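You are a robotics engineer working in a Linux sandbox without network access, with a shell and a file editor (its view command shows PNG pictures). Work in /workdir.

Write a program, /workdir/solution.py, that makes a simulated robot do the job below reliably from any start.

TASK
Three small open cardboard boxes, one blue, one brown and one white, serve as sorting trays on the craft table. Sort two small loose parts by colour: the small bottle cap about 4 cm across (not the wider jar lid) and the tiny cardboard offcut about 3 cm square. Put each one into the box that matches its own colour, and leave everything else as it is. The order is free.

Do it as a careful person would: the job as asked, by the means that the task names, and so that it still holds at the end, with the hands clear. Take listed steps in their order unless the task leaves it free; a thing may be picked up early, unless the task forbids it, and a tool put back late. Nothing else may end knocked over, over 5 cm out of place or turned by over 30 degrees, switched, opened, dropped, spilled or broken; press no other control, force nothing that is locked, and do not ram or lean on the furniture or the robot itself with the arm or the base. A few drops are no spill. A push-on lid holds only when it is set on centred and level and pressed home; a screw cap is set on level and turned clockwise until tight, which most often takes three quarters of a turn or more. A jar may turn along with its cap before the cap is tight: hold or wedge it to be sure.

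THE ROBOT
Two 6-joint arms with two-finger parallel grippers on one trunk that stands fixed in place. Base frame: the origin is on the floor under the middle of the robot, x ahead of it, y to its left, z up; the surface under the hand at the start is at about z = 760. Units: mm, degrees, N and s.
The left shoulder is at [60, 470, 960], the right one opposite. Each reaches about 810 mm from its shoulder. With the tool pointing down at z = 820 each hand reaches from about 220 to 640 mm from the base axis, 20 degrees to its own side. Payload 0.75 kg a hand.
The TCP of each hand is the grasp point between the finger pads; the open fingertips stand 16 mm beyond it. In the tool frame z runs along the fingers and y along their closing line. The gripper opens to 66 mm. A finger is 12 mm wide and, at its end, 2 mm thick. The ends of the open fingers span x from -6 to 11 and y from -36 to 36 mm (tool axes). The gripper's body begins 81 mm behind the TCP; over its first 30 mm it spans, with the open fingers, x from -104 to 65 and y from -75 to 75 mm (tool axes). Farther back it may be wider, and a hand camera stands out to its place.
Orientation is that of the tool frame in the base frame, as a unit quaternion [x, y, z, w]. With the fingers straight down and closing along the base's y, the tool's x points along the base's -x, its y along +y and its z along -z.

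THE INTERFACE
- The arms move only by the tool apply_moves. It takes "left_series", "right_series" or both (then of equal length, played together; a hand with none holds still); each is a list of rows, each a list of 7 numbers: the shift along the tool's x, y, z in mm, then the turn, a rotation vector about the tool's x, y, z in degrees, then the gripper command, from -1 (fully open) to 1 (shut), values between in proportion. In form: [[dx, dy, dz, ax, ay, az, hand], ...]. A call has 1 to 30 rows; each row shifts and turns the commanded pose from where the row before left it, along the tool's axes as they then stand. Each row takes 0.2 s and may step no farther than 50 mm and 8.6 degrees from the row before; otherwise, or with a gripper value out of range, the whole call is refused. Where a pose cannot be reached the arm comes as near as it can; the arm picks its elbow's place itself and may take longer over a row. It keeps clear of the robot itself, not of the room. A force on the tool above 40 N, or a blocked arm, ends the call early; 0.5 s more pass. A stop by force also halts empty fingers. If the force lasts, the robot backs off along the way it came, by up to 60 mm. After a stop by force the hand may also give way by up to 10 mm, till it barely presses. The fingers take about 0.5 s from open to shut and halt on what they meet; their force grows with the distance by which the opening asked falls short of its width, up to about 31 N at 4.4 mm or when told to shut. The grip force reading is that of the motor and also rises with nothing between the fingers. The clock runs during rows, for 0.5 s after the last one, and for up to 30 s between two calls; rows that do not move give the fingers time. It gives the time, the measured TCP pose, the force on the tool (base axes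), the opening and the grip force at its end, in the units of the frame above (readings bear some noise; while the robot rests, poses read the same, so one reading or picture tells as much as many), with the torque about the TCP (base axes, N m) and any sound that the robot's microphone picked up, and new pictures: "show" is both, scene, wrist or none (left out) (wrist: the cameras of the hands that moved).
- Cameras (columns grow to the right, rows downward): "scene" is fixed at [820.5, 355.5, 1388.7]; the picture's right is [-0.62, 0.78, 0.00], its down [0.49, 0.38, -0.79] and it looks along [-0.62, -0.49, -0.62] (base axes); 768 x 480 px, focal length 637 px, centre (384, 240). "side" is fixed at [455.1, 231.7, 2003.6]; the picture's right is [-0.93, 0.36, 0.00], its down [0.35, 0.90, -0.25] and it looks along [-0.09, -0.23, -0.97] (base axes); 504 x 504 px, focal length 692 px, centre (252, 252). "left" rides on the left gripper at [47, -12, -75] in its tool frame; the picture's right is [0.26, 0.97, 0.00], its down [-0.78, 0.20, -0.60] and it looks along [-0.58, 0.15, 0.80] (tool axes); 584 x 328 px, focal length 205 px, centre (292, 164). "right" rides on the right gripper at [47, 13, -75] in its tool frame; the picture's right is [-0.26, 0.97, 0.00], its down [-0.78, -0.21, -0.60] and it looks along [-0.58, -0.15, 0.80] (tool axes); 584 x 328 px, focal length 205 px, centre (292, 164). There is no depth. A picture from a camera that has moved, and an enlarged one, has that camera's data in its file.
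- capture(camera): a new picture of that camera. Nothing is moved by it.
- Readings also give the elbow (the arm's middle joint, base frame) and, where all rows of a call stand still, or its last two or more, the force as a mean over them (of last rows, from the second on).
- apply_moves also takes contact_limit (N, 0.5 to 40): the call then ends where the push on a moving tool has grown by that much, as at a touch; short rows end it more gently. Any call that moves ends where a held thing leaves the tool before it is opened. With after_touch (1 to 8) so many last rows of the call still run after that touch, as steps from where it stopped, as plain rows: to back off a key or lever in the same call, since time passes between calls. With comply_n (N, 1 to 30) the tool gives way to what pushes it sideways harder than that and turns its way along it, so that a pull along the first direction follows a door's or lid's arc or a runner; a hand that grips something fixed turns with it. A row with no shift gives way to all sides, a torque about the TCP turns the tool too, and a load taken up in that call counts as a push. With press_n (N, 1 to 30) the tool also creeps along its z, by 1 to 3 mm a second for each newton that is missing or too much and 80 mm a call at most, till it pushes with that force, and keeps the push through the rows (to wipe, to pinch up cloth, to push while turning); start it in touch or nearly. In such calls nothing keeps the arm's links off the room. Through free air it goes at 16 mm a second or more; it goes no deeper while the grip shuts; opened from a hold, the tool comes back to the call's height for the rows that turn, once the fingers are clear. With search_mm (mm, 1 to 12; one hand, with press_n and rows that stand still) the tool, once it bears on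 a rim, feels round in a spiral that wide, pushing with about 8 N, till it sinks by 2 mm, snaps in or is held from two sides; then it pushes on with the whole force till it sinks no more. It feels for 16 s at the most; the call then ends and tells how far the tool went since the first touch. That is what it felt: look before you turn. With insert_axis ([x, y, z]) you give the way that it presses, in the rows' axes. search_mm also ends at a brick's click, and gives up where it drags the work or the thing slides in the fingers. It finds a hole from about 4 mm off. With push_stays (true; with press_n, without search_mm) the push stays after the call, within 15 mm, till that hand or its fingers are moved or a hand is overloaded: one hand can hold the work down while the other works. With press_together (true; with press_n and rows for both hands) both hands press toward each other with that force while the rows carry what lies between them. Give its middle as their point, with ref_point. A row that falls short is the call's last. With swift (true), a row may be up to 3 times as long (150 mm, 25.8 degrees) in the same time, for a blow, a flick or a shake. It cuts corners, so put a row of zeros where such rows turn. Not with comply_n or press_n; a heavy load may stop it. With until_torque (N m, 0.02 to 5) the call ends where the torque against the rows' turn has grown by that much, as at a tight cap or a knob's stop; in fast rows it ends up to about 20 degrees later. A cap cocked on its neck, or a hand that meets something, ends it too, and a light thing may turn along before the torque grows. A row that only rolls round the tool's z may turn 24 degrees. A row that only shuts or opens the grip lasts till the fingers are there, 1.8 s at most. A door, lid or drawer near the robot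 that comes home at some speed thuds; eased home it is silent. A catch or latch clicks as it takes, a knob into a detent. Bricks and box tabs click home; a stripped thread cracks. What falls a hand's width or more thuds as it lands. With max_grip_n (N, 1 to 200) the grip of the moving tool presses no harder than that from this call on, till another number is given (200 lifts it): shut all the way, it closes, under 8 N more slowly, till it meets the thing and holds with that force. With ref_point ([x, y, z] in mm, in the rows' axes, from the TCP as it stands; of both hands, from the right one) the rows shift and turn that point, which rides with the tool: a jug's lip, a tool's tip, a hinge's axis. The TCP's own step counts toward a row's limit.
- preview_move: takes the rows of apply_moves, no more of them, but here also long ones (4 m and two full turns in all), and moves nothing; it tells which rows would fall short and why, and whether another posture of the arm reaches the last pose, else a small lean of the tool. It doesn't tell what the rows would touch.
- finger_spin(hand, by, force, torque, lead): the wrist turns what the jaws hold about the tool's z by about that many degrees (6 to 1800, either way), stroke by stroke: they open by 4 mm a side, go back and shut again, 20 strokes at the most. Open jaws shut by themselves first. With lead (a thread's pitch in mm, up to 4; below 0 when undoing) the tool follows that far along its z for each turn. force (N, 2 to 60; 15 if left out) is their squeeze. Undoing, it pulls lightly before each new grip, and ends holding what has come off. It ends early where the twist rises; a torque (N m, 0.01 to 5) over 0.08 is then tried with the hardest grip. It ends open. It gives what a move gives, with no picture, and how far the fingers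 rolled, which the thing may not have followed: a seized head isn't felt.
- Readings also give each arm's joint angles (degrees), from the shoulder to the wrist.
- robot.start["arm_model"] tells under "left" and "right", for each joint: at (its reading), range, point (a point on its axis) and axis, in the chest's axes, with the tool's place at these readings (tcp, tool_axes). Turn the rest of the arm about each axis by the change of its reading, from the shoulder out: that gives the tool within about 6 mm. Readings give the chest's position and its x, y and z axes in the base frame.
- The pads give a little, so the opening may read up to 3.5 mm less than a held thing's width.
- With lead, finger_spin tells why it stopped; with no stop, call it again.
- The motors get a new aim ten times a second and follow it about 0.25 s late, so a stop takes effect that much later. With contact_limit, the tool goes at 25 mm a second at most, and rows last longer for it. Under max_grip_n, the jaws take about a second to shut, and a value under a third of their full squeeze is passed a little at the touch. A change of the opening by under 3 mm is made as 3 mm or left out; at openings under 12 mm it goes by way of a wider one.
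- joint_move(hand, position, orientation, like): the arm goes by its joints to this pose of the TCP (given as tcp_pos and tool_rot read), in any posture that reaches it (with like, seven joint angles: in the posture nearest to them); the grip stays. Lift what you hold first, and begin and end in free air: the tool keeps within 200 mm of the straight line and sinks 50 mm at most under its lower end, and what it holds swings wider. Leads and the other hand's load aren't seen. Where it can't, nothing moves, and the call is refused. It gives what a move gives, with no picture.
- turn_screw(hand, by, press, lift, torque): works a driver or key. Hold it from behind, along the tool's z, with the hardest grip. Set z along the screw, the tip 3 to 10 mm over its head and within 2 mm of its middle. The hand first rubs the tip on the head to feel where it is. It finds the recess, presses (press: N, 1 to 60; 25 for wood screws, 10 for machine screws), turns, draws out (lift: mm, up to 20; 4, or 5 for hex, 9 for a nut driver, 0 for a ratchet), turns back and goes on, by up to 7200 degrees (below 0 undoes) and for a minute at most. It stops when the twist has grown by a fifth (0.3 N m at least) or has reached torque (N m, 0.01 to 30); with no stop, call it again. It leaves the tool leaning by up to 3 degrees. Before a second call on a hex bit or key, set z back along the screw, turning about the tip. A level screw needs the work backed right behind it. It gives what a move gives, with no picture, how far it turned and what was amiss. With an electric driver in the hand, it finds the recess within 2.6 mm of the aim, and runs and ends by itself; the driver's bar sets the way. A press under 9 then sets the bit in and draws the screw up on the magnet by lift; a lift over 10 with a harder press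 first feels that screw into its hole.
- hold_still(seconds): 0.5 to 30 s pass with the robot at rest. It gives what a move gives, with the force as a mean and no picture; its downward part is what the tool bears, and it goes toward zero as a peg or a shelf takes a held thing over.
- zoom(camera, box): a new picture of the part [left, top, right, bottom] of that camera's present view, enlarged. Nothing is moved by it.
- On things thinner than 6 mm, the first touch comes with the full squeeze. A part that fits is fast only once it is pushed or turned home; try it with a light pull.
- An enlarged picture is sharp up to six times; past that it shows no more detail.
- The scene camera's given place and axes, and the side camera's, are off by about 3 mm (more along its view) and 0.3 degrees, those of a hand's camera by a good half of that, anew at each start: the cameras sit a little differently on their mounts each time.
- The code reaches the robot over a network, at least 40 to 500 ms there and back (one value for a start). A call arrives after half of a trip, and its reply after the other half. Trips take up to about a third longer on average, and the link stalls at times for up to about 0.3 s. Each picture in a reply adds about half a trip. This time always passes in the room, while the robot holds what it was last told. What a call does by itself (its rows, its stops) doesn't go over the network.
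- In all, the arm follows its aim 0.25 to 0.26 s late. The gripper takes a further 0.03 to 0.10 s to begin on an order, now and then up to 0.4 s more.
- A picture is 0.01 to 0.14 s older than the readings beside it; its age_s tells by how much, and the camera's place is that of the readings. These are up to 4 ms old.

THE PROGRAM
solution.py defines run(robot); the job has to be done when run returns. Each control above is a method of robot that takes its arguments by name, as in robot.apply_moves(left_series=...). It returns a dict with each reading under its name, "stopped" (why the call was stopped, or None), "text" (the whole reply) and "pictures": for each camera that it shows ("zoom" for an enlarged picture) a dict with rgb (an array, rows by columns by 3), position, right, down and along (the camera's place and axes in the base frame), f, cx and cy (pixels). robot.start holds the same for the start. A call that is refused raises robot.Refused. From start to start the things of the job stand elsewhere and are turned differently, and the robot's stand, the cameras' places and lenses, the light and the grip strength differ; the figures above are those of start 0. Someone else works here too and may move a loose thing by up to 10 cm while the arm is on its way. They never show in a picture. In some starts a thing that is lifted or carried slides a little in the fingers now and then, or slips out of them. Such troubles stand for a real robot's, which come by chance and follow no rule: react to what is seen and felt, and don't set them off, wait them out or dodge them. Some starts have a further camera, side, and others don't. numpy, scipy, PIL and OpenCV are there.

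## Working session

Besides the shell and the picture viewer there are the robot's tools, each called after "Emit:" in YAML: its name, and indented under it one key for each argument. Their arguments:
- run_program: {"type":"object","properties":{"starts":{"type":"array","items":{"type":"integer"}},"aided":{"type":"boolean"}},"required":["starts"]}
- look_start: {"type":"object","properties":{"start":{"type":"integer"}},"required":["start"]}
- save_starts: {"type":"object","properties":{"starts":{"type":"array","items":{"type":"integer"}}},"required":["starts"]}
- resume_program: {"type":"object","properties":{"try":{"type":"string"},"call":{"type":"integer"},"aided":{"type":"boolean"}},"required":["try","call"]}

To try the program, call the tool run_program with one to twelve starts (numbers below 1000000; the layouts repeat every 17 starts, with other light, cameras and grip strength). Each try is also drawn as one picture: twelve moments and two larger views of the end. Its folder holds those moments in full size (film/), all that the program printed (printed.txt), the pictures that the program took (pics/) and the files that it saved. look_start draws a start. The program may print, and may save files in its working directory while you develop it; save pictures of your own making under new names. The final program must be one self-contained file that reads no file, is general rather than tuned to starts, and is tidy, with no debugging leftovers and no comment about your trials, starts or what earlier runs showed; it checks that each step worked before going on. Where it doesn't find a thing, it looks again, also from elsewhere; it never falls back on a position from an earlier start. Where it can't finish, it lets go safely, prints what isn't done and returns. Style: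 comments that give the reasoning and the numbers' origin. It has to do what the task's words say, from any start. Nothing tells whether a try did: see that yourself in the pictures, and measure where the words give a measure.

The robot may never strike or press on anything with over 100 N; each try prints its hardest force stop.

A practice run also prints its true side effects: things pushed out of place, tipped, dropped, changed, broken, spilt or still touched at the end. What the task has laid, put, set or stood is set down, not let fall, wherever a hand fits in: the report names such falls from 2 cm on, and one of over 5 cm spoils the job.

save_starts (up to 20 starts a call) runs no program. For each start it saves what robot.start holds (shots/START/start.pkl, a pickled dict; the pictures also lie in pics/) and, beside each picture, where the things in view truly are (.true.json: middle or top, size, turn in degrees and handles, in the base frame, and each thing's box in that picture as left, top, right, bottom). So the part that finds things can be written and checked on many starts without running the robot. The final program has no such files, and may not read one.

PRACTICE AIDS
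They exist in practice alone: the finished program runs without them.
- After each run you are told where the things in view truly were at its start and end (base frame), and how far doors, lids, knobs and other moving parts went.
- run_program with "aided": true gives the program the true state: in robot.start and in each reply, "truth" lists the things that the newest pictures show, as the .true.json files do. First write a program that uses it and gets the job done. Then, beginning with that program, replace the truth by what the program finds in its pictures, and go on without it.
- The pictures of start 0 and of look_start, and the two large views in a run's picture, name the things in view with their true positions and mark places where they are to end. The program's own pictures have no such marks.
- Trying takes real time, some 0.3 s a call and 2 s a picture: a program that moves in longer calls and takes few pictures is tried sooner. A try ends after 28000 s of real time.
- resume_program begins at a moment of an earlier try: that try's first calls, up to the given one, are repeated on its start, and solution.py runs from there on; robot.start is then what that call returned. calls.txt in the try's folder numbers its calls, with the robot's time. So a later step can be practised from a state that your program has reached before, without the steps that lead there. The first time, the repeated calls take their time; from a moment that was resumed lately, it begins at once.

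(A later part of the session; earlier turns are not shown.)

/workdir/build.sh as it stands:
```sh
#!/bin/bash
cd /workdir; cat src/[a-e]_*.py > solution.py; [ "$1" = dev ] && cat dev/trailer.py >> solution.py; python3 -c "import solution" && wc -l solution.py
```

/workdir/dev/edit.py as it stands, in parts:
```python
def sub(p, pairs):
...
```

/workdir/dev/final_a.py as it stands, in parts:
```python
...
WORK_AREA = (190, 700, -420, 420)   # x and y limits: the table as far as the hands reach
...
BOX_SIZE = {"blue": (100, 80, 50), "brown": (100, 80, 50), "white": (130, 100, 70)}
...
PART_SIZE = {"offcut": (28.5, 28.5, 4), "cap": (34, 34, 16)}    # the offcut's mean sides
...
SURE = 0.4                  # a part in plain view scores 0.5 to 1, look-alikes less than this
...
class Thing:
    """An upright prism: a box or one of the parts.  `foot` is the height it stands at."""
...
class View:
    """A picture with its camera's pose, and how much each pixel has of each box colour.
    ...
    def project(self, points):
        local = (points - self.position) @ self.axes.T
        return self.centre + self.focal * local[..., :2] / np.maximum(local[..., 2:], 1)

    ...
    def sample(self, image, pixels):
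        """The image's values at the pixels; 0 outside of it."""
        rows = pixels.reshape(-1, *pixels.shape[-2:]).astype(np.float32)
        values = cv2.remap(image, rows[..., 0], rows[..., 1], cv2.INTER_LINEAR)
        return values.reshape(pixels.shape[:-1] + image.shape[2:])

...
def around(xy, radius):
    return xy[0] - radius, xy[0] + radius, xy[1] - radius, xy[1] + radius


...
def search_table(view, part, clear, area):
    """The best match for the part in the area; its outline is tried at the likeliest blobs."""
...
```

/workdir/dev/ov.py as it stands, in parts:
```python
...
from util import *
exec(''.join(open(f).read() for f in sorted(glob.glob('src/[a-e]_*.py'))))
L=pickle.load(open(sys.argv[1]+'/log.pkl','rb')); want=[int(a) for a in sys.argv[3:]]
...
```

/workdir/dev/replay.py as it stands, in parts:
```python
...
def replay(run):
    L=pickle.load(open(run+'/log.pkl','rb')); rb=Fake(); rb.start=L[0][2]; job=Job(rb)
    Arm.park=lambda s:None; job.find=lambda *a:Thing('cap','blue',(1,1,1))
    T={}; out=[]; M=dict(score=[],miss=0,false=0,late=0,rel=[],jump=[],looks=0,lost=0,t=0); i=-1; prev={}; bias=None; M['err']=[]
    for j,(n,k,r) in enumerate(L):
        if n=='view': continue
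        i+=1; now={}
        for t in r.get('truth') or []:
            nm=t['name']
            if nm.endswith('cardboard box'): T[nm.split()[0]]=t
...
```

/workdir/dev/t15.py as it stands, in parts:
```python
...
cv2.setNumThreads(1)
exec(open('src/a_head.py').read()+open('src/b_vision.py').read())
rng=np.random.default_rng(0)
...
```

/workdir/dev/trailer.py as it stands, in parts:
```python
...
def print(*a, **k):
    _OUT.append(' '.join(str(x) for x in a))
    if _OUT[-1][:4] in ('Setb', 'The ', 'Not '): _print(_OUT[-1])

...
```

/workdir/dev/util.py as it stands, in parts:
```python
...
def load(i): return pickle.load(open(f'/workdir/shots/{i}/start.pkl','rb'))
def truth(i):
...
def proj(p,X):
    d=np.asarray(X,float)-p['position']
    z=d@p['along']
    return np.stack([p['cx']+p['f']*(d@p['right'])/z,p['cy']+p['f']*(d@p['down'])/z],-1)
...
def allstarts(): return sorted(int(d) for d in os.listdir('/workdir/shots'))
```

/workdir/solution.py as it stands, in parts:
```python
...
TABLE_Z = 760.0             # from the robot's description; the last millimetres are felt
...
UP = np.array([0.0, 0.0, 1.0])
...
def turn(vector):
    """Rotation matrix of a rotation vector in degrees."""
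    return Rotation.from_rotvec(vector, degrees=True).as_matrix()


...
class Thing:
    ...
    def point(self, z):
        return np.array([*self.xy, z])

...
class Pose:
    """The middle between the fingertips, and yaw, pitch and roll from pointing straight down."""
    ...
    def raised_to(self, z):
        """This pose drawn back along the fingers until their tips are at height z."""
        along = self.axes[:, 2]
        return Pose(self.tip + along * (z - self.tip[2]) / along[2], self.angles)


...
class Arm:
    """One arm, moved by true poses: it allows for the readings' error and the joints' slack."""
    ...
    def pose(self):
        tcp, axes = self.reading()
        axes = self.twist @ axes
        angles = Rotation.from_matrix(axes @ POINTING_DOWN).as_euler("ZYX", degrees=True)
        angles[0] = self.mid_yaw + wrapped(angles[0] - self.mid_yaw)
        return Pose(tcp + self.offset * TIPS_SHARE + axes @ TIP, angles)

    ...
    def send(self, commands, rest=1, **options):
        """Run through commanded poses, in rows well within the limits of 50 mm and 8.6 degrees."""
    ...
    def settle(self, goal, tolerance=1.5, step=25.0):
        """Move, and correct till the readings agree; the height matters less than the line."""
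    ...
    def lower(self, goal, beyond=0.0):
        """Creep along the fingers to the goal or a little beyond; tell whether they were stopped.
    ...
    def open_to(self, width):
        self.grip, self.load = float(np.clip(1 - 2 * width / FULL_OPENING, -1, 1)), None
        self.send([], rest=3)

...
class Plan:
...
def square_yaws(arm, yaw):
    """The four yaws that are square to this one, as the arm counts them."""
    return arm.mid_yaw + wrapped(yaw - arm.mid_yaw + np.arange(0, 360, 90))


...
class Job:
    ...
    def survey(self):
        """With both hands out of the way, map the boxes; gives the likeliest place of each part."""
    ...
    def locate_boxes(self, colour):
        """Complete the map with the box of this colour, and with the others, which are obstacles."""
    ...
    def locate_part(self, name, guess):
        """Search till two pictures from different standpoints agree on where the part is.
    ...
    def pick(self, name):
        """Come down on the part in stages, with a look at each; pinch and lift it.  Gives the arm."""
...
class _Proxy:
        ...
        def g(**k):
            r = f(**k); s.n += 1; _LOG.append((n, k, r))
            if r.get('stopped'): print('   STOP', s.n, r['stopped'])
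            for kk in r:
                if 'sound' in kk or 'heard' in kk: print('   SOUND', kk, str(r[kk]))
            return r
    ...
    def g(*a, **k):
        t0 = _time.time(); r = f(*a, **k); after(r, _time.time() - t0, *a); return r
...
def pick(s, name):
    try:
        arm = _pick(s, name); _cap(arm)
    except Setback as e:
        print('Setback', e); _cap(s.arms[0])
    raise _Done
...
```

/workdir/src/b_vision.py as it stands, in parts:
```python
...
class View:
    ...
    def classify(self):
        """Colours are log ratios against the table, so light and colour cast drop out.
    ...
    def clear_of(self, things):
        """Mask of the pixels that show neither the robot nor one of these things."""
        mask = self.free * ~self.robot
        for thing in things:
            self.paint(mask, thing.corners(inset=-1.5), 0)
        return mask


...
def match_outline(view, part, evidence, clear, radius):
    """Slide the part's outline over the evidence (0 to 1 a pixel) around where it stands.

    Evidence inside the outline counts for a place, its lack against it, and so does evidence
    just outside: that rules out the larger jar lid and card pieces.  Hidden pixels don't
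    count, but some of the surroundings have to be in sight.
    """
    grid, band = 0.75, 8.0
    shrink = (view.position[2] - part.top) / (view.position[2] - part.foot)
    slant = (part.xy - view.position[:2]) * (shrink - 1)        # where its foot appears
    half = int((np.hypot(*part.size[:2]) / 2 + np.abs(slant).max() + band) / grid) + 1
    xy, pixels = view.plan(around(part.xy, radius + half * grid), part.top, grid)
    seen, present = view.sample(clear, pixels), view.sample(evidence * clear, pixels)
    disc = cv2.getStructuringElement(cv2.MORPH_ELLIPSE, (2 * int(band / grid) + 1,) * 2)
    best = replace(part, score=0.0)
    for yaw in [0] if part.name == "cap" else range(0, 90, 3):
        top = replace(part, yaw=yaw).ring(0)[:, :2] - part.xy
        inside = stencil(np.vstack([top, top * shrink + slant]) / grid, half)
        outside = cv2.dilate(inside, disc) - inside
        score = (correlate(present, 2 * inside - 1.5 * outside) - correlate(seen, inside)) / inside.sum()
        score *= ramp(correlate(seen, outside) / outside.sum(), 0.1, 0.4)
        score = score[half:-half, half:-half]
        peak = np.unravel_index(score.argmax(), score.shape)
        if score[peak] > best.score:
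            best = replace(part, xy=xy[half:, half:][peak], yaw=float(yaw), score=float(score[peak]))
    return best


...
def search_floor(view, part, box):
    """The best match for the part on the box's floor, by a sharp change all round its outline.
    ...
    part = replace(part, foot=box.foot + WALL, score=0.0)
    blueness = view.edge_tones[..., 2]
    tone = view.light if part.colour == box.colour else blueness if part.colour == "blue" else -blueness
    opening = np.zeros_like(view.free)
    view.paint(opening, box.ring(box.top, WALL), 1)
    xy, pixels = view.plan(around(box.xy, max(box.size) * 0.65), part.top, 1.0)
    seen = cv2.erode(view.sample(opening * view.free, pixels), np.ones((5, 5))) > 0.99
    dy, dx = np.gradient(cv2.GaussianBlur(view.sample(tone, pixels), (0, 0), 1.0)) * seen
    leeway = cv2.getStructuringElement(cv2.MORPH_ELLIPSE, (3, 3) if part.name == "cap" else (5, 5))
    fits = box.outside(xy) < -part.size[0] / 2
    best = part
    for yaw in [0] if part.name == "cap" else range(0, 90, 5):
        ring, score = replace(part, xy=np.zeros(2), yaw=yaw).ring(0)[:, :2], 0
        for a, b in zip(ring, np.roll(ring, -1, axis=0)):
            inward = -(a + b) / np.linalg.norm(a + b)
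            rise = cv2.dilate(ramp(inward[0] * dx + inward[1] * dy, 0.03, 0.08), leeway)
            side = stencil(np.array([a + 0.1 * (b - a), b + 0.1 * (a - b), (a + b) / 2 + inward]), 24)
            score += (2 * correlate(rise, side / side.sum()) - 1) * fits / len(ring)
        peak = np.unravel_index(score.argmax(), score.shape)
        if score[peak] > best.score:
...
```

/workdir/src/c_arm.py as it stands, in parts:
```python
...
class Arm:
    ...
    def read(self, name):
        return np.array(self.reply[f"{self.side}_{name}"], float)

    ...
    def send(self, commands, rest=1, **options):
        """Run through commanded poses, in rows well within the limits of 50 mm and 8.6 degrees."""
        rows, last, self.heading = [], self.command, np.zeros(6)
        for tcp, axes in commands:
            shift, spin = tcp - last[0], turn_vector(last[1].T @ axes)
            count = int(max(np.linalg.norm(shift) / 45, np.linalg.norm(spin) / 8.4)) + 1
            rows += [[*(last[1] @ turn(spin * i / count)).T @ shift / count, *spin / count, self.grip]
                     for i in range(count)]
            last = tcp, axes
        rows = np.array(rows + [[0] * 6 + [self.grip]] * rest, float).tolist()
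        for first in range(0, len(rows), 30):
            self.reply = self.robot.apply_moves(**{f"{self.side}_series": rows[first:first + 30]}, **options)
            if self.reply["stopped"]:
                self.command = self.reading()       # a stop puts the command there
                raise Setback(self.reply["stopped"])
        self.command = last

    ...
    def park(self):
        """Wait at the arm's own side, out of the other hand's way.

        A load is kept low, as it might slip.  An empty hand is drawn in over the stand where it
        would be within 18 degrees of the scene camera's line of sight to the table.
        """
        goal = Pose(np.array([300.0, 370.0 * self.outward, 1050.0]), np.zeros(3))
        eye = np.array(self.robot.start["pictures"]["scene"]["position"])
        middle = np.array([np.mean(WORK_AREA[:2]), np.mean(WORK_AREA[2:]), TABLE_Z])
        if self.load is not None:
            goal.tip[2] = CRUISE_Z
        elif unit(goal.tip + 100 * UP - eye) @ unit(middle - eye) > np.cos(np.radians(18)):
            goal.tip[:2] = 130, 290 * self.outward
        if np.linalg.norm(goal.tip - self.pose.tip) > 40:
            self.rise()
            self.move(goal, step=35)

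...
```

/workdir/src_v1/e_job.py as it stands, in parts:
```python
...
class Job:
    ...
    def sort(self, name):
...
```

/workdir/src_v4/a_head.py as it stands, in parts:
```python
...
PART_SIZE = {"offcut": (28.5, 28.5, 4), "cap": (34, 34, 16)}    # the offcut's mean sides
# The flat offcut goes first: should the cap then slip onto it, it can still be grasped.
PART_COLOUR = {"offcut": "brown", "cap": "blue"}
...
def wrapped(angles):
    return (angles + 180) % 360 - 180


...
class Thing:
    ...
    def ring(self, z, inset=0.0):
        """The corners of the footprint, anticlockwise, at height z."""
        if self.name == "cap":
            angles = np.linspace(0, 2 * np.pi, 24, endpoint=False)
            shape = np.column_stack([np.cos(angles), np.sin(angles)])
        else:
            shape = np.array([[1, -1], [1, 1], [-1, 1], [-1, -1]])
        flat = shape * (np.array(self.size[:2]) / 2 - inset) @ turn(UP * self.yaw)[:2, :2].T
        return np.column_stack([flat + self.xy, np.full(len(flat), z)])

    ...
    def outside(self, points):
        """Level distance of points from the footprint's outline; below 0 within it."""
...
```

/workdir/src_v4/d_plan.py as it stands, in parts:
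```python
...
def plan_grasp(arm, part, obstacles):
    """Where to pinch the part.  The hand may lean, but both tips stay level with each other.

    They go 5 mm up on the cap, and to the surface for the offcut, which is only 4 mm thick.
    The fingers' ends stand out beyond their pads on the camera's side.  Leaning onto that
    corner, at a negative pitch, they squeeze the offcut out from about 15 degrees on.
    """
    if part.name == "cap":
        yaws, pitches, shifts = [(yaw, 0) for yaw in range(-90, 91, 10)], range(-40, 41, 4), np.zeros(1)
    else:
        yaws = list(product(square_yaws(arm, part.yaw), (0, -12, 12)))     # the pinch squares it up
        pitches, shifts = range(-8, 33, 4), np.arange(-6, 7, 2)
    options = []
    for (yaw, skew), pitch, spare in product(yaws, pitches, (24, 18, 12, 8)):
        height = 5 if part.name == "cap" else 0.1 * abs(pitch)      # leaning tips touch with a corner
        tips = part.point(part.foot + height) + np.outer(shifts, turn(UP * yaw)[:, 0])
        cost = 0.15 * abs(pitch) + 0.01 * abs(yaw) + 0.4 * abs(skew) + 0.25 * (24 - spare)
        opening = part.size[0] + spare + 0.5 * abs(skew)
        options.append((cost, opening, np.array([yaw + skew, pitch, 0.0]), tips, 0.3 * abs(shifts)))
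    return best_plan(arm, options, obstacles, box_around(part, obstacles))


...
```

View /workdir/pics/slip.png

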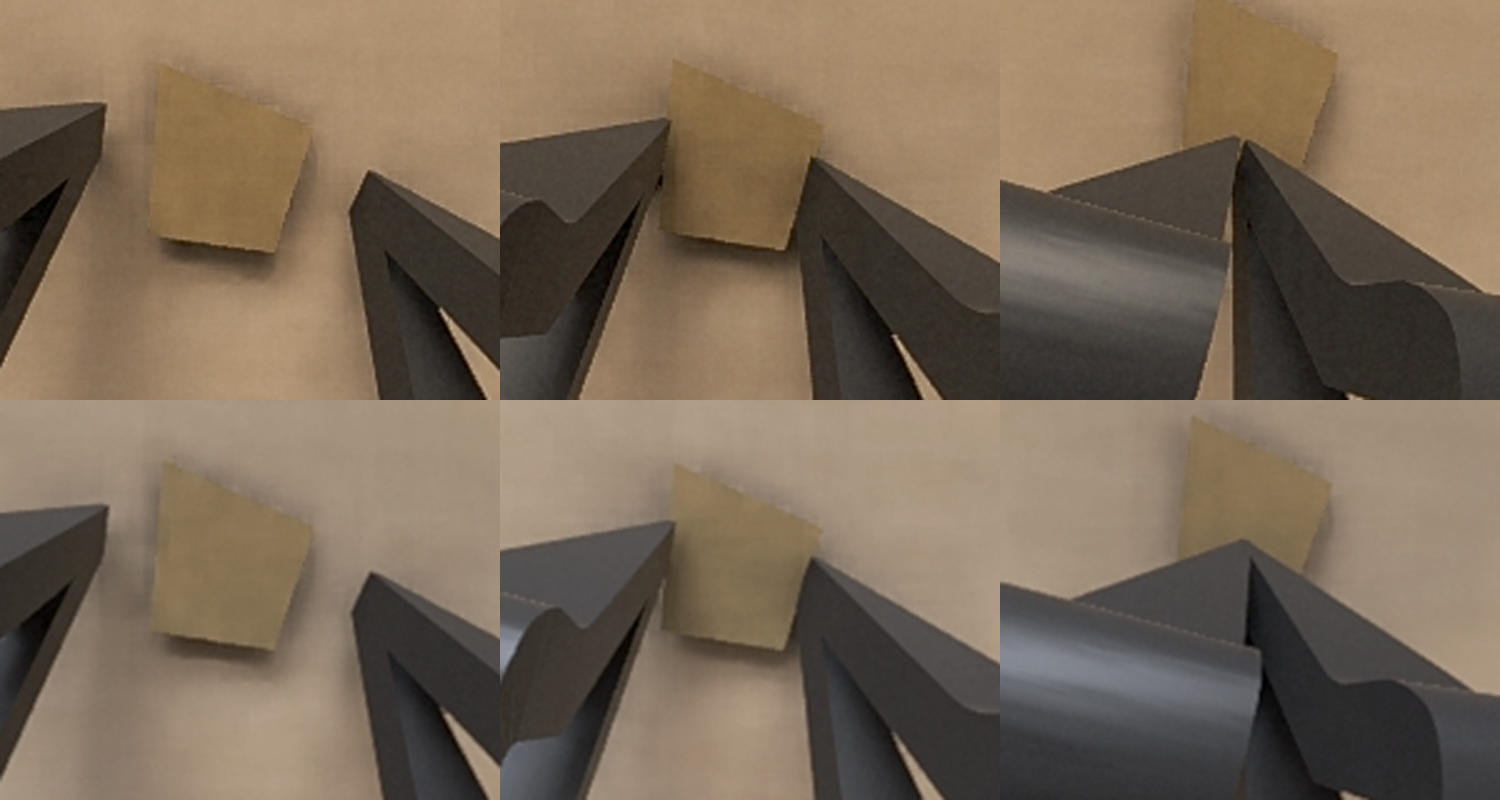

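```bash
cd /workdir && python3 - <<'E'
import glob,re,numpy as np
R=[]
for f in sorted(glob.glob('runs/0[01][0-9]_*/dev.txt')+glob.glob('runs/02*/dev.txt')):
    L=open(f).read().split('\n')
    for i,l in enumerate(L):
        m=re.match(r'SHUT ([\d.]+) ([\d.]+) \[(.*?)\]\[(.*?)\]',l)
        if m and float(m[1])<31:
            a=np.array(m[4].split(),float); nxt=' '.join(L[i+1:i+5]); later=' '.join(L[i+5:i+35])
            ws=[float(x) for x in re.findall(r' w([\d.]+)',' '.join(L[i+1:i+8]))]
            bad='left the tool' in nxt or 'slipped' in nxt or 'missed' in nxt
            R.append((a[1],a[0],float(m[1]),ws[:2],bad,'left the tool' in later,f[5:-8]))
R.sort()
print(len(R),'upright:',sum(abs(r[0])<3 for r in R),'bad',sum(abs(r[0])<3 and r[4] for r in R))
for r in R:
    if abs(r[0])>=6 or r[4] or r[5]: print(*r)
E
python3 dev/t7.py | grep offcut | cut -c1-110
```

```text
84 upright: 33 bad 0
-41.2 -99.9 0.0 [53.0, 66.0] True False 009_start1
-41.1 -14.7 0.0 [52.8, 65.6] True False 009_start1
-40.0 18.5 0.0 [45.4, 45.4] False False 010_start4
-33.1 -51.4 27.5 [45.6, 45.6] True True 010_start16
-30.0 2.8 0.0 [46.2, 46.2] False False 010_start16
-29.9 21.3 25.3 [25.3, 25.3] False False 010_start4
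-29.8 29.4 0.0 [45.8, 45.8] False False 010_start4
-21.0 -41.2 26.7 [45.9, 45.9] True True 010_start16
-20.8 29.6 26.1 [45.6, 45.6] True False 010_start4
-20.4 5.9 27.0 [45.6, 45.6] True False 010_start16
-20.3 29.9 29.3 [29.1, 29.1] False False 009_start3
-20.0 27.0 27.2 [45.8, 45.8] False False 010_start4
-11.8 -41.3 28.6 [28.6, 28.6] False True 010_start16
-10.3 32.6 28.0 [28.0, 28.0] False True 010_start4
-8.8 -29.9 28.5 [28.5, 28.5] False False 009_start14
-8.6 -29.8 28.6 [28.6, 28.6] False False 020_start5012
-8.4 -17.6 27.8 [27.8, 27.8] False False 019_start4998
-8.2 -18.5 27.0 [27.0, 27.0] False False 009_start0
-7.9 0.5 27.6 [27.6, 27.6] False False 012_start15
-7.8 -17.7 27.8 [27.8, 27.4] False False 013_start204
-7.5 -17.9 28.0 [28.0, 27.6] False False 015_start102
-7.4 -0.0 27.9 [27.9, 27.9] False False 020_start5013
8.2 45.4 28.9 [28.9, 28.6] False False 019_start5003
8.3 92.8 28.6 [28.6, 28.6] False False 020_start5007
8.5 92.9 28.1 [28.1, 28.1] False False 013_start213
9.7 11.3 29.7 [29.7, 29.7] False False 010_start16
10.7 27.6 28.3 [28.3, 28.3] False False 010_start4
15.9 -164.3 30.0 [30.0, 30.0] False False 016_start224
16.1 -135.1 28.5 [28.5, 28.5] False False 016_start225
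16.4 78.0 28.3 [28.3, 28.3] False False 015_start222
16.5 -149.8 28.7 [28.1, 28.1] False False 018_start258
16.6 78.2 28.4 [28.4, 28.4] False False 011_start1
16.7 77.7 28.8 [28.8, 28.3] False False 019_start4999
19.9 -150.8 29.2 [29.2, 29.2] False False 018_start241
20.1 -5.7 28.6 [28.6, 28.6] False False 010_start16
20.3 -149.8 28.6 [28.6, 28.6] False False 011_start3
20.4 -192.3 26.9 [] True False 022_start812346
20.4 -150.2 28.9 [28.9, 28.9] False False 019_start5001
20.4 11.5 29.2 [29.2, 29.2] False False 010_start16
20.5 27.4 28.5 [28.5, 28.5] False False 010_start4
20.6 -192.1 27.6 [] True False 022_start555119
20.6 -150.2 28.7 [28.7, 28.7] False False 018_start224
22.1 24.2 27.4 [27.4, 27.4] False False 010_start4
30.3 10.9 29.2 [29.2, 29.2] False True 010_start16
31.1 28.4 28.3 [28.3, 28.3] False False 010_start4
32.1 -150.2 30.0 [30.0, 30.0] False False 016_start224
0 offcut [401.   4.] l grasp [-20.  -8.   0.] o52.5 c2.4 gap7 st556 |  [496. 107.] rel [-15.  -4.  -4.] d[-3. 
1 offcut [424. -25.] l grasp [78. 16.  0.] o52.5 c5.6 gap7 st575 |  [433. 166.] rel [2. 0. 0.] d[0. 0. 6.] c0.
2 offcut [295.  64.] l grasp [40.  0.  0.] o52.5 c1.4 gap7 st469 |  [470. 157.] rel [67.  0.  0.] d[0. 0. 0.] 
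3 offcut [344. 115.] l grasp [-151.   16.    0.] o52.5 c5.1 gap7 st448 |  [425. 101.] rel [-13.   0.   0.] d[0
4 offcut [286. 120.] l grasp [29.  0.  0.] o52.5 c1.3 gap7 st417 |  [458.  73.] rel [21.  0. -4.] d[ 3. -3.  1
5 offcut [249. 109.] l grasp [42.  0.  0.] o52.5 c1.4 gap7 st407 |  [417. 159.] rel [4. 0. 0.] d[0. 0. 0.] c1.
6 offcut [344.  90.] l grasp [-8.  0.  0.] o52.5 c1.1 gap7 st477 |  [452. 147.] rel [78.  0.  0.] d[0. 0. 0.] 
7 offcut [341. 123.] l grasp [-6.  0.  0.] o52.5 c0.9 gap7 st449 |  [482. 103.] rel [57.  0. -4.] d[ 3. -3.  1
8 offcut [325. 167.] l grasp [-13.   0.   0.] o52.5 c1.1 gap7 st406 |  [552.  54.] rel [-59. -20.   4.] d[ 6. 
9 offcut [415. 129.] l grasp [93.  8.  0.] o52.5 c3.1 gap7 st469 |  [433.  54.] rel [-12.   0.  -4.] d[-6. -3.
10 offcut [290. 115.] l grasp [1. 0. 0.] o52.5 c0.2 gap7 st425 |  [412.  53.] rel [-27.   0.   0.] d[0. 0. 0.]
11 offcut [365.  65.] l grasp [-11.   0.   0.] o52.5 c1.1 gap7 st510 |  [495.  71.] rel [ 75.   0. -12.] d[12.
12 offcut [407.  24.] l grasp [-58.  -4.   0.] o52.5 c2.2 gap7 st554 |  [377. 122.] rel [46.  0.  4.] d[-6.  0
13 offcut [305. -45.] l grasp [-26.  -8.   0.] o52.5 c2.5 gap7 st550 |  [415. 126.] rel [47.  0.  4.] d[-6.  0
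14 offcut [373. 104.] l grasp [-30.  -8.   0.] o52.5 c3.1 gap7 st455 |  [458.  96.] rel [77.  0.  0.] d[0. 0. 
15 offcut [395.  10.] l grasp [-2. -8.  0.] o52.5 c2.2 gap7 st553 |  [461. 150.] rel [23.  0. -4.] d[-3. -6.  
16 offcut [282.  92.] l grasp [44.  0.  0.] o52.5 c1.4 gap7 st438 |  [464. 124.] rel [17.  0.  0.] d[0. 0. 0.]
```

```bash
cd /workdir && ./build.sh dev && cat >> solution.py <<'E'
CFG = {}
def plan_grasp(arm, part, obstacles):
    yaws = square_yaws(arm, part.yaw); yaw = yaws[np.abs(yaws - CFG['yaw']).argmin()]
    tip = part.point(part.foot + 0.1 * abs(CFG['pitch'])) + CFG.get('shift', 0) * turn(UP * yaw)[:, 0]
    return Plan(Pose(tip, np.array([yaw, CFG['pitch'], 0.])), 52.5, 0)
Job.choose_arm = lambda s, n: s.arms[0]
_rise = Arm.rise
def rise(s):
    if s.load is None: return _rise(s)
    p = s.pose
    s.settle(p.raised_to(p.tip[2] + 18), tolerance=4, step=8); s.send([], rest=5)
Arm.rise = rise
def shut(s):
    if CFG.get('press'): s.send([(s.command[0] - UP * CFG['press'], s.command[1])])
    s.grip = 1.0; s.send([], rest=7, max_grip_n=CFG.get('force', 15))
    CFG['w'] = float(s.read('width')); CFG['z'] = round(float(s.pose.tip[2]), 1)
Arm.shut = shut
def _run(robot):
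    job = Job(robot); g = job.survey(); job.current = 'offcut'; job.parts['offcut'] = g['offcut']
    job.locate_boxes('brown'); job.locate_part('offcut', g['offcut']); arm = job.arms[0]
    for cfg in [dict(yaw=-192, pitch=20), dict(yaw=-192, pitch=20, press=2.5), dict(yaw=-192, pitch=20, force=9), dict(yaw=-192, pitch=20, shift=4), dict(yaw=-192, pitch=20),
                dict(yaw=-192, pitch=24, press=2.5), dict(yaw=78, pitch=20), dict(yaw=78, pitch=24), dict(yaw=78, pitch=24, press=2.5)]:
        CFG.clear(); CFG.update(cfg)
        try:
            job.pick('offcut'); w = arm.read('width'); print('The trial', CFG, 'held', w)
            arm.lower(arm.pose.raised_to(TABLE_Z + 2), beyond=5); arm.open_to(45)
        except Setback as e:
            print('The trial', CFG, 'FAILED', str(e)[:60])
        arm.load = None; arm.rise(); arm.open_to(66)
E
```

```text
1301 solution.py
```

Emit:
run_program:
  starts: [555119,812346]
  aided: true

```text
start 555119: the program ran to its end; ended at 307 s after 182 calls; force stops 0; side effects: none; picture: runs/023_start555119/film.png
truly, at the start (base frame, mm): lid middle [320.0, -100.0, 768.0], turned -90.0 degrees; blue cardboard box middle [537.0, -152.0, 785.0], turned 103.0 degrees; cardboard offcut middle [424.0, -25.0, 762.0], turned -99.0 degrees; brown cardboard box middle [433.0, 166.0, 785.0], turned -88.0 degrees; white cardboard box middle [420.0, -250.0, 795.0], turned -90.0 degrees; blue cardboard drawer middle [607.0, -376.0, 852.0], slid to 0.0 (shut 0.0, open 82.0); smooth cardboard piece middle [604.0, -9.0, 762.0], turned 179.0 degrees; white cardboard drawer middle [607.0, -376.0, 787.0], slid to 0.0 (shut 0.0, open 82.0); ribbed cardboard piece middle [612.0, 17.0, 766.0], turned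 -165.0 degrees; yellow cardboard drawer middle [607.0, -465.0, 852.0], slid to 0.0 (shut 0.0, open 82.0); cardboard drawer organiser middle [615.0, -465.0, 829.0], turned -90.0 degrees; green cardboard drawer middle [607.0, -465.0, 787.0], slid to 0.0 (shut 0.0, open 82.0); glue brush middle [752.0, -208.0, 765.0], turned 69.0 degrees
truly, at the end (base frame, mm): lid middle [320.0, -100.0, 768.0], turned -90.0 degrees; blue cardboard box middle [537.0, -152.0, 785.0], turned 103.0 degrees; cardboard offcut middle [455.0, -55.0, 762.0], turned -129.0 degrees; brown cardboard box middle [433.0, 166.0, 785.0], turned -88.0 degrees; smooth cardboard piece middle [604.0, -9.0, 762.0], turned 179.0 degrees; ribbed cardboard piece middle [612.0, 17.0, 766.0], turned -165.0 degrees; white cardboard box middle [420.0, -250.0, 795.0], turned -90.0 degrees; double cardboard panel middle [746.0, 138.0, 763.0], turned -171.0 degrees; kraft paper strip middle [796.0, 35.0, 760.0], its own corners [[846.0, 46.0, 760.0], [746.0, 53.0, 760.0], [746.0, 22.0, 760.0], [846.0, 18.0, 760.0]], 100% lying open; blue cardboard drawer middle [607.0, -376.0, 852.0], slid to 0.0 (shut 0.0, open 82.0); glue brush middle [752.0, -208.0, 765.0], turned 69.0 degrees; yellow cardboard drawer middle [607.0, -465.0, 852.0], slid to 0.0 (shut 0.0, open 82.0); cardboard drawer organiser middle [615.0, -465.0, 829.0], turned -90.0 degrees; white cardboard drawer middle [607.0, -376.0, 787.0], slid to 0.0 (shut 0.0, open 82.0); red cardboard drawer middle [607.0, -555.0, 852.0], slid to 0.0 (shut 0.0, open 82.0); green cardboard drawer middle [607.0, -465.0, 787.0], slid to 0.0 (shut 0.0, open 82.0)
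truly, parts that move: blue cardboard drawer slides from 0 (shut) to 82 (open) mm: 0 at the start, 0 to 0 on the way, 0 at the end; white cardboard drawer slides from 0 (shut) to 82 (open) mm: 0 at the start, 0 to 0 on the way, 0 at the end; yellow cardboard drawer slides from 0 (shut) to 82 (open) mm: 0 at the start, 0 to 0 on the way, 0 at the end; green cardboard drawer slides from 0 (shut) to 82 (open) mm: 0 at the start, 0 to 0 on the way, 0 at the end; red cardboard drawer slides from 0 (shut) to 82 (open) mm: 0 at the start, 0 to 0 on the way, 0 at the end
The trial {'yaw': -192, 'pitch': 20, 'w': 27.6, 'z': 763.0} FAILED stopped in row 4 (left hand): the held thing left the tool; 
The trial {'yaw': -192, 'pitch': 20, 'press': 2.5, 'w': 28.0, 'z': 762.3} FAILED stopped in row 4 (left hand): the held thing left the tool; 
The trial {'yaw': -192, 'pitch': 20, 'force': 9, 'w': 27.6, 'z': 762.8} FAILED stopped in row 5 (left hand): the held thing left the tool; 
The trial {'yaw': -192, 'pitch': 20, 'shift': 4, 'w': 26.4, 'z': 763.0} FAILED stopped in row 4 (left hand): the held thing left the tool; 
The trial {'yaw': -192, 'pitch': 20, 'w': 29.2, 'z': 763.3} held 28.8
The trial {'yaw': -192, 'pitch': 24, 'press': 2.5, 'w': 26.8, 'z': 762.1} FAILED stopped in row 4 (left hand): the held thing left the tool; 
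The trial {'yaw': 78, 'pitch': 20} FAILED the left hand does not get to [462. -26. 865.]
The trial {'yaw': 78, 'pitch': 24} FAILED the left hand does not get to [467. -19. 865.]
The trial {'yaw': 78, 'pitch': 24, 'press': 2.5} FAILED the left hand does not get to [467. -19. 865.]

start 812346: the program ran to its end; ended at 333 s after 205 calls; force stops 0; side effects: none; picture: runs/023_start812346/film.png
truly, at the start (base frame, mm): lid middle [320.0, -100.0, 768.0], turned -90.0 degrees; blue cardboard box middle [537.0, -152.0, 785.0], turned 103.0 degrees; cardboard offcut middle [424.0, -25.0, 762.0], turned -99.0 degrees; brown cardboard box middle [433.0, 166.0, 785.0], turned -88.0 degrees; white cardboard box middle [420.0, -250.0, 795.0], turned -90.0 degrees; ribbed cardboard piece middle [612.0, 17.0, 766.0], turned -165.0 degrees; smooth cardboard piece middle [604.0, -9.0, 762.0], turned 179.0 degrees; lid middle [535.0, 385.0, 767.0], turned -90.0 degrees; blue cardboard drawer middle [607.0, -376.0, 852.0], slid to 0.0 (shut 0.0, open 82.0); taped cardboard square middle [684.0, 244.0, 762.0], turned -167.0 degrees
truly, at the end (base frame, mm): lid middle [320.0, -100.0, 768.0], turned -90.0 degrees; blue cardboard box middle [537.0, -152.0, 785.0], turned 103.0 degrees; cardboard offcut middle [474.0, -37.0, 762.0], turned -107.0 degrees; brown cardboard box middle [433.0, 166.0, 785.0], turned -88.0 degrees; smooth cardboard piece middle [604.0, -9.0, 762.0], turned 179.0 degrees; ribbed cardboard piece middle [612.0, 17.0, 766.0], turned -165.0 degrees; white cardboard box middle [420.0, -250.0, 795.0], turned -90.0 degrees; double cardboard panel middle [746.0, 138.0, 763.0], turned -171.0 degrees; taped cardboard square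 middle [684.0, 244.0, 762.0], turned -167.0 degrees; narrow card strip middle [784.0, -23.0, 761.0], turned 154.0 degrees; kraft paper strip middle [796.0, 35.0, 760.0], its own corners [[846.0, 46.0, 760.0], [746.0, 53.0, 760.0], [746.0, 22.0, 760.0], [846.0, 18.0, 760.0]], 100% lying open; white paper strip middle [789.0, -69.0, 761.0], its own corners [[832.0, -57.0, 760.0], [748.0, -56.0, 761.0], [747.0, -80.0, 761.0], [831.0, -82.0, 760.0]], 100% lying open; glue brush middle [752.0, -208.0, 765.0], turned 69.0 degrees; blue cardboard drawer middle [607.0, -376.0, 852.0], slid to 0.0 (shut 0.0, open 82.0); yellow cardboard drawer middle [607.0, -465.0, 852.0], slid to 0.0 (shut 0.0, open 82.0); lid middle [535.0, 385.0, 767.0], turned -90.0 degrees
truly, parts that move: blue cardboard drawer slides from 0 (shut) to 82 (open) mm: 0 at the start, 0 to 0 on the way, 0 at the end; yellow cardboard drawer slides from 0 (shut) to 82 (open) mm: 0 at the start, 0 to 0 on the way, 0 at the end; white cardboard drawer slides from 0 (shut) to 82 (open) mm: 0 at the start, 0 to 0 on the way, 0 at the end; red cardboard drawer slides from 0 (shut) to 82 (open) mm: 0 at the start, 0 to 0 on the way, 0 at the end; green cardboard drawer slides from 0 (shut) to 82 (open) mm: 0 at the start, 0 to 0 on the way, 0 at the end
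The trial {'yaw': -192, 'pitch': 20, 'w': 26.9, 'z': 764.3} FAILED stopped in row 4 (left hand): the held thing left the tool; 
The trial {'yaw': -192, 'pitch': 20, 'press': 2.5, 'w': 0.0, 'z': 767.1} FAILED the fingers missed the offcut
The trial {'yaw': -192, 'pitch': 20, 'force': 9, 'w': 27.8, 'z': 762.6} FAILED stopped in row 5 (left hand): the held thing left the tool; 
The trial {'yaw': -192, 'pitch': 20, 'shift': 4, 'w': 25.3, 'z': 764.3} FAILED stopped in row 4 (left hand): the held thing left the tool; 
The trial {'yaw': -192, 'pitch': 20, 'w': 27.4, 'z': 763.1} FAILED stopped in row 3 (left hand): the held thing left the tool; 
The trial {'yaw': -192, 'pitch': 24, 'press': 2.5} FAILED stopped in row 5 (left hand): the held thing left the tool; 
The trial {'yaw': 78, 'pitch': 20} FAILED the left hand does not get to [484. -13. 865.]
The trial {'yaw': 78, 'pitch': 24} FAILED the left hand does not get to [475. -39. 785.]
The trial {'yaw': 78, 'pitch': 24, 'press': 2.5} FAILED the fingers met something beside the offcut
```

```bash
cd /workdir && cat > dev/t24.py <<'E'
import sys,pickle,glob; sys.path.insert(0,'dev')
from util import *
exec(''.join(open(f).read() for f in sorted(glob.glob('src/[a-e]_*.py'))))
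ims=[]
for run in sys.argv[1:]:
    L=pickle.load(open('runs/'+run+'/log.pkl','rb')); T=[t for t in L[0][2]['truth'] if t['name']=='cardboard offcut'][0]
    best=None
    for n,k,r in L:
        if n=='capture' and k['camera']!='scene': pic=r['pictures'][k['camera']]
        if n=='apply_moves' and 'max_grip_n' in k: break
        if n=='view': best=(pic,k)
    pic,k=best; v=View(pic,[]); v.position=k['position']; v.axes=k['axes']
    p=search_table(v,Thing('offcut','brown',PART_SIZE['offcut']),np.ones_like(v.free),around(T['centre'],40))
    g=np.dstack(np.meshgrid(np.arange(-25,25,.2),np.arange(25,-25,-.2)))@turn(UP*T['yaw'])[:2,:2].T+p.xy
    px=v.project(np.dstack([g,np.full(g.shape[:2],764.)]))
    im=v.sample(v.rgb,px); im=np.clip((im-im.mean())*2+128,0,255).astype(np.uint8)
    cv2.putText(im,run[4:]+f" {T['size'][:2]}",(3,14),0,.42,(255,0,0),1); ims.append(im)
cv2.imwrite('pics/shape.png',np.hstack(ims)[...,::-1])
E
python3 dev/t24.py 022_start555119 018_start258 018_start227 013_start208 013_start220 018_start229
```

```text
Traceback (most recent call last):
  File "/workdir/dev/t24.py", line 14, in <module>
    g=np.dstack(np.meshgrid(np.arange(-25,25,.2),np.arange(25,-25,-.2)))@turn(UP*T['yaw'])[:2,:2].T+p.xy
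      ~~~~~~~~~~~~~~~~~~~~~~~~~~~~~~~~~~~~~~~~~~~~~~~~~~~~~~~~~~~~~~~~~~~~~~~~~~~~~~~~~~~~~~~~~~~~~^~~~~
TypeError: unsupported operand type(s) for +: 'float' and 'NoneType'
```

View /workdir/pics/shape.png

```text
The path /workdir/pics/shape.png does not exist. Please provide a valid path.
```

```bash
cd /workdir && python3 - <<'E'
s=open('dev/t24.py').read()
s=s.replace("if n=='view': best=(pic,k)","if n=='view' and np.linalg.norm(k['pose']['tip'][:2]-T['centre'][:2])<60 and k['pose']['tip'][2]<800 and k['load'] is None and best is None: best=(pic,k)")
s=s.replace("        if n=='apply_moves' and 'max_grip_n' in k: break\n","")
open('dev/t24.py','w').write(s)
E
python3 dev/t24.py 022_start555119 018_start258 018_start227 013_start208 013_start220 018_start229
```

```text
(no output)
```

View /workdir/pics/shape.png

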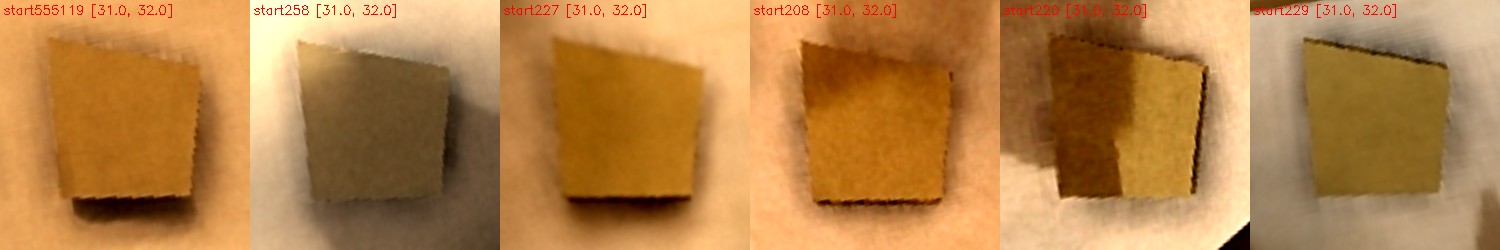

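```bash
cd /workdir && cp -r src src_v5 && python3 - <<'E'
import sys; sys.path.insert(0,'dev')
from edit import sub
sub('src/a_head.py',[
("""# The flat offcut goes first""","""# Their outlines, in half sizes.  The offcut is cut askew: both pairs of its edges spread by 11
# degrees toward its one sharp corner, which lies at 45 degrees to its yaw.
OUTLINE = {"box": [[1, -1], [1, 1], [-1, 1], [-1, -1]],
           "offcut": [[0.83, -1.03], [1.14, 1.14], [-1.03, 0.83], [-0.95, -0.95]],
           "cap": [[np.cos(angle), np.sin(angle)] for angle in np.radians(range(0, 360, 15))]}
# The flat offcut goes first"""),
(("""        if self.name == "cap":
            angles""","""        return np.column_stack([flat"""),"""        flat = OUTLINE[self.name] * (np.array(self.size[:2]) / 2 - inset) @ turn(UP * self.yaw)[:2, :2].T
"""),
])
sub('src/b_vision.py',[
("else range(0, 90, 3):","else range(0, 360, 4):"),
("else range(0, 90, 5):","else range(0, 360, 6):"),
])
sub('src/d_plan.py',[
(("""    The fingers' ends stand out beyond""","""    if part.name == "cap":
        yaws"""),"""    Fingers that lean and point toward the offcut's sharp corner squeeze it out ahead of them as
    they lift: 8 degrees are safe, 20 hardly ever hold.  The other way it is wedged in deeper.
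    \"\"\"
"""),
("pitches, shifts = range(-8, 33, 4), np.arange(-6, 7, 2)","pitches, shifts = range(-32, 33, 4), np.arange(-6, 7, 2)"),
("""        opening = part.size[0] + spare""","""        if part.name == "offcut":
            cost += 1.5 * max(-pitch * np.sign(np.cos(np.radians(yaw - part.yaw - 45))) - 8, 0)
        opening = part.size[0] + spare"""),
])
E
grep -n "STAND" src/*.py; cat > dev/t25.py <<'E'
"""offcut orientation, table and floor scores in the logged hand and scene views"""
import sys,pickle,glob,os,time; sys.path.insert(0,'dev')
from util import *
cv2.setNumThreads(1)
SRC=os.environ.get('SRC','src')
exec(''.join(open(f).read() for f in sorted(glob.glob(SRC+'/[a-e]_*.py'))))
np.set_printoptions(precision=2,suppress=True,linewidth=200)
def one(run):
    L=pickle.load(open(run+'/log.pkl','rb')); T=None; out=[]; P=Thing('offcut','brown',PART_SIZE['offcut']); nb=0
    for n,k,r in L:
        if n!='view':
            for t in r.get('truth') or []:
                if t['name']=='cardboard offcut': T=t
            if n=='capture': pic=r['pictures'][k['camera']]; vis=any(t['name']=='cardboard offcut' for t in r.get('truth') or [])
            continue
        if k['load'] is not None or T is None: continue
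        v=View(pic,[]); v.free=k['free'].astype(np.float32); v.classify(); v.position=k['position']; v.axes=k['axes']
        boxes=[Thing(**{a:b for a,b in x.items() if a!='in_sight'}) for x in k['boxes'].values()]; tip=k['pose']['tip']; c=np.array(T['centre'])
        if c[2]<763.5 and np.linalg.norm(tip[:2]-c[:2])<70:
            t0=time.time(); p=search_table(v,P,v.clear_of(boxes),around(c,130))
            if p.score>0.1: out.append(('table',run,k['n'],tip[2],p.score,wrapped(p.yaw-T['yaw']-87.5),time.time()-t0))
        for b in boxes:
            if np.linalg.norm(b.xy-tip[:2])<110 and tip[2]>850:
                t0=time.time(); p=search_floor(v,P,b); inside=b.outside(c[:2])<0
                if inside and not vis: continue
                out.append(('in' if inside else 'empty',run,k['n'],b.colour,p.score,wrapped(p.yaw-T['yaw']-87.5),time.time()-t0))
    return out
if __name__=='__main__':
    from multiprocessing import Pool
    R=[x for o in Pool(2).map(one,sys.argv[1:],1) for x in o]
    for name,sel in (('table high',lambda r:r[0]=='table' and r[3]>900),('table cruise',lambda r:r[0]=='table' and 845<r[3]<=900),('table low',lambda r:r[0]=='table' and r[3]<=845),('in',lambda r:r[0]=='in'),('empty',lambda r:r[0]=='empty')):
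        S=[r for r in R if sel(r)]; sc=np.array([r[4] for r in S]); dy=np.array([r[5] for r in S])
        print(name,len(S),'score',np.percentile(sc,[0,5,25,50,95,100]),'wrong corner',(abs(dy)>45).sum(),'yaw err',np.percentile(abs((dy+45)%90-45),[50,95,100]),'t',np.mean([r[6] for r in S]).round(2))
        if SRC=='src' and name.startswith('table'): print('   ',[(r[1][5:],r[2],round(r[4],2),round(r[5])) for r in S if abs(r[5])>45])
E
RUNS=$(ls -d runs/01[1-8]_*| grep -v 017); SRC=src_v5 python3 dev/t25.py $RUNS; python3 dev/t25.py $RUNS
```

```text
src/d_plan.py:6:STAND = Thing("stand", "black", (370, 1300, 65), np.zeros(2))
src/d_plan.py:79:        gaps = clearance(hand, tips[hopeful], [*obstacles, STAND], within)
table high 37 score [0.62 0.72 0.76 0.77 0.78 0.79] wrong corner 33 yaw err [1.5 3.5 4.5] t 0.16
table cruise 48 score [0.52 0.63 0.76 0.78 0.8  0.81] wrong corner 42 yaw err [1.5  4.15 6.5 ] t 0.16
table low 77 score [0.55 0.71 0.78 0.8  0.81 0.82] wrong corner 65 yaw err [1.5 3.7 6.5] t 0.15
in 88 score [0.06 0.32 0.55 0.98 1.   1.  ] wrong corner 65 yaw err [ 5.  36.5 43.5] t 0.11
empty 190 score [0.   0.   0.   0.   0.   0.14] wrong corner 153 yaw err [12.5 42.5 44.5] t 0.12
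table high 37 score [0.68 0.8  0.82 0.83 0.84 0.85] wrong corner 4 yaw err [0.5 4.5 4.5] t 0.45
    [('016_start223', 34, 0.83, 94), ('016_start225', 36, 0.84, 94), ('016_start226', 34, 0.82, 94), ('016_start226', 62, 0.83, 94)]
table cruise 48 score [0.59 0.7  0.84 0.86 0.87 0.88] wrong corner 6 yaw err [0.5 4.5 4.5] t 0.42
    [('016_start223', 36, 0.87, 94), ('016_start225', 38, 0.85, 94), ('016_start226', 36, 0.86, 94), ('016_start226', 39, 0.86, 94), ('016_start226', 41, 0.86, 94), ('016_start226', 64, 0.86, 94)]
table low 77 score [0.64 0.8  0.87 0.88 0.9  0.91] wrong corner 8 yaw err [0.5 4.5 4.5] t 0.41
    [('016_start223', 40, 0.89, 94), ('016_start223', 43, 0.9, 94), ('016_start225', 42, 0.86, 94), ('016_start225', 45, 0.88, 94), ('016_start226', 46, 0.87, 94), ('016_start226', 50, 0.87, 94), ('016_start226', 71, 0.88, 94), ('016_start226', 77, 0.89, 94)]
in 88 score [0.09 0.39 0.66 0.98 1.   1.  ] wrong corner 44 yaw err [ 6.5 41.5 43.5] t 0.34
empty 190 score [0.   0.   0.   0.   0.   0.12] wrong corner 155 yaw err [12.5 42.5 44.5] t 0.37
```

```bash
cd /workdir && python3 - <<'E'
import sys; sys.path.insert(0,'dev')
from edit import sub
sub('src/b_vision.py',[
("""cv2.MORPH_ELLIPSE, (3, 3) if part.name == "cap" else (5, 5))""","""cv2.MORPH_ELLIPSE, (3, 3))"""),
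])
E
RUNS=$(ls -d runs/01[1-8]_*| grep -v 017); python3 dev/t25.py $RUNS | tail -2
cat > dev/t26.py <<'E'
"""best false offcut scores in scene pictures and high hand views"""
import sys,pickle,glob,os,time; sys.path.insert(0,'dev')
from util import *
cv2.setNumThreads(1)
SRC=os.environ.get('SRC','src')
exec(''.join(open(f).read() for f in sorted(glob.glob(SRC+'/[a-e]_*.py'))))
np.set_printoptions(precision=2,suppress=True,linewidth=200)
P=Thing('offcut','brown',PART_SIZE['offcut'])
def shot(i):
    t=truth(i); v=View(load(i)['pictures']['scene'],[])
    bx=[Thing('box',c,BOX_SIZE[c],np.array(t[c+' cardboard box']['centre'][:2]),t[c+' cardboard box']['yaw']) for c in BOX_SIZE if c+' cardboard box' in t]
    if 'cardboard offcut' not in t: return []
    c=np.array(t['cardboard offcut']['centre'][:2]); p=search_table(v,P,v.clear_of(bx),WORK_AREA)
    q=search_table(v,P,v.clear_of(bx+[Thing('box','x',(60,60,4),c)]),WORK_AREA)
    return [('scene true',p.score if p.xy is not None and np.linalg.norm(p.xy-c)<20 else 0),('scene false',q.score)]
def one(run):
    L=pickle.load(open(run+'/log.pkl','rb')); T=None; out=[]
    for n,k,r in L:
        if n!='view':
            for t in r.get('truth') or []:
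                if t['name']=='cardboard offcut': T=t
            if n=='capture': pic=r['pictures'][k['camera']]
            continue
        if k['load'] is not None or T is None or k['pose']['tip'][2]<850 or len(k['boxes'])<3: continue
        v=View(pic,[]); v.free=k['free'].astype(np.float32); v.classify(); v.position=k['position']; v.axes=k['axes']
        bx=[Thing(**{a:b for a,b in x.items() if a!='in_sight'}) for x in k['boxes'].values()]
        q=search_table(v,P,v.clear_of(bx+[Thing('box','x',(60,60,4),np.array(T['centre'][:2]))]),around(k['pose']['tip'],150))
        out.append(('hand false',q.score))
    return out
if __name__=='__main__':
    from multiprocessing import Pool
    with Pool(2) as pl: R=[x for o in pl.map(shot,allstarts(),1)+pl.map(one,sys.argv[1:],1) for x in o]
    for name in ('scene true','scene false','hand false'):
        sc=np.array([r[1] for r in R if r[0]==name]); print(name,len(sc),np.percentile(sc,[0,10,25,50,90,95,99,100]),'>SURE',(sc>SURE).sum())
E
SRC=src_v5 python3 dev/t26.py $RUNS; python3 dev/t26.py $RUNS
```

```text
in 88 score [0.   0.2  0.4  0.92 1.   1.  ] wrong corner 37 yaw err [ 4.5 41.5 42.5] t 0.35
empty 190 score [0.   0.   0.   0.   0.   0.03] wrong corner 153 yaw err [12.5 42.5 44.5] t 0.39
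scene true 77 [0.14 0.58 0.71 0.74 0.77 0.78 0.79 0.79] >SURE 72
scene false 77 [0.   0.   0.   0.05 0.24 0.33 0.4  0.41] >SURE 2
hand false 364 [0.   0.   0.   0.   0.   0.07 0.23 0.46] >SURE 1
scene true 77 [0.   0.62 0.75 0.79 0.82 0.83 0.83 0.84] >SURE 73
scene false 77 [0.   0.   0.01 0.07 0.26 0.38 0.41 0.42] >SURE 2
hand false 364 [0.   0.   0.   0.   0.   0.09 0.27 0.52] >SURE 1
```

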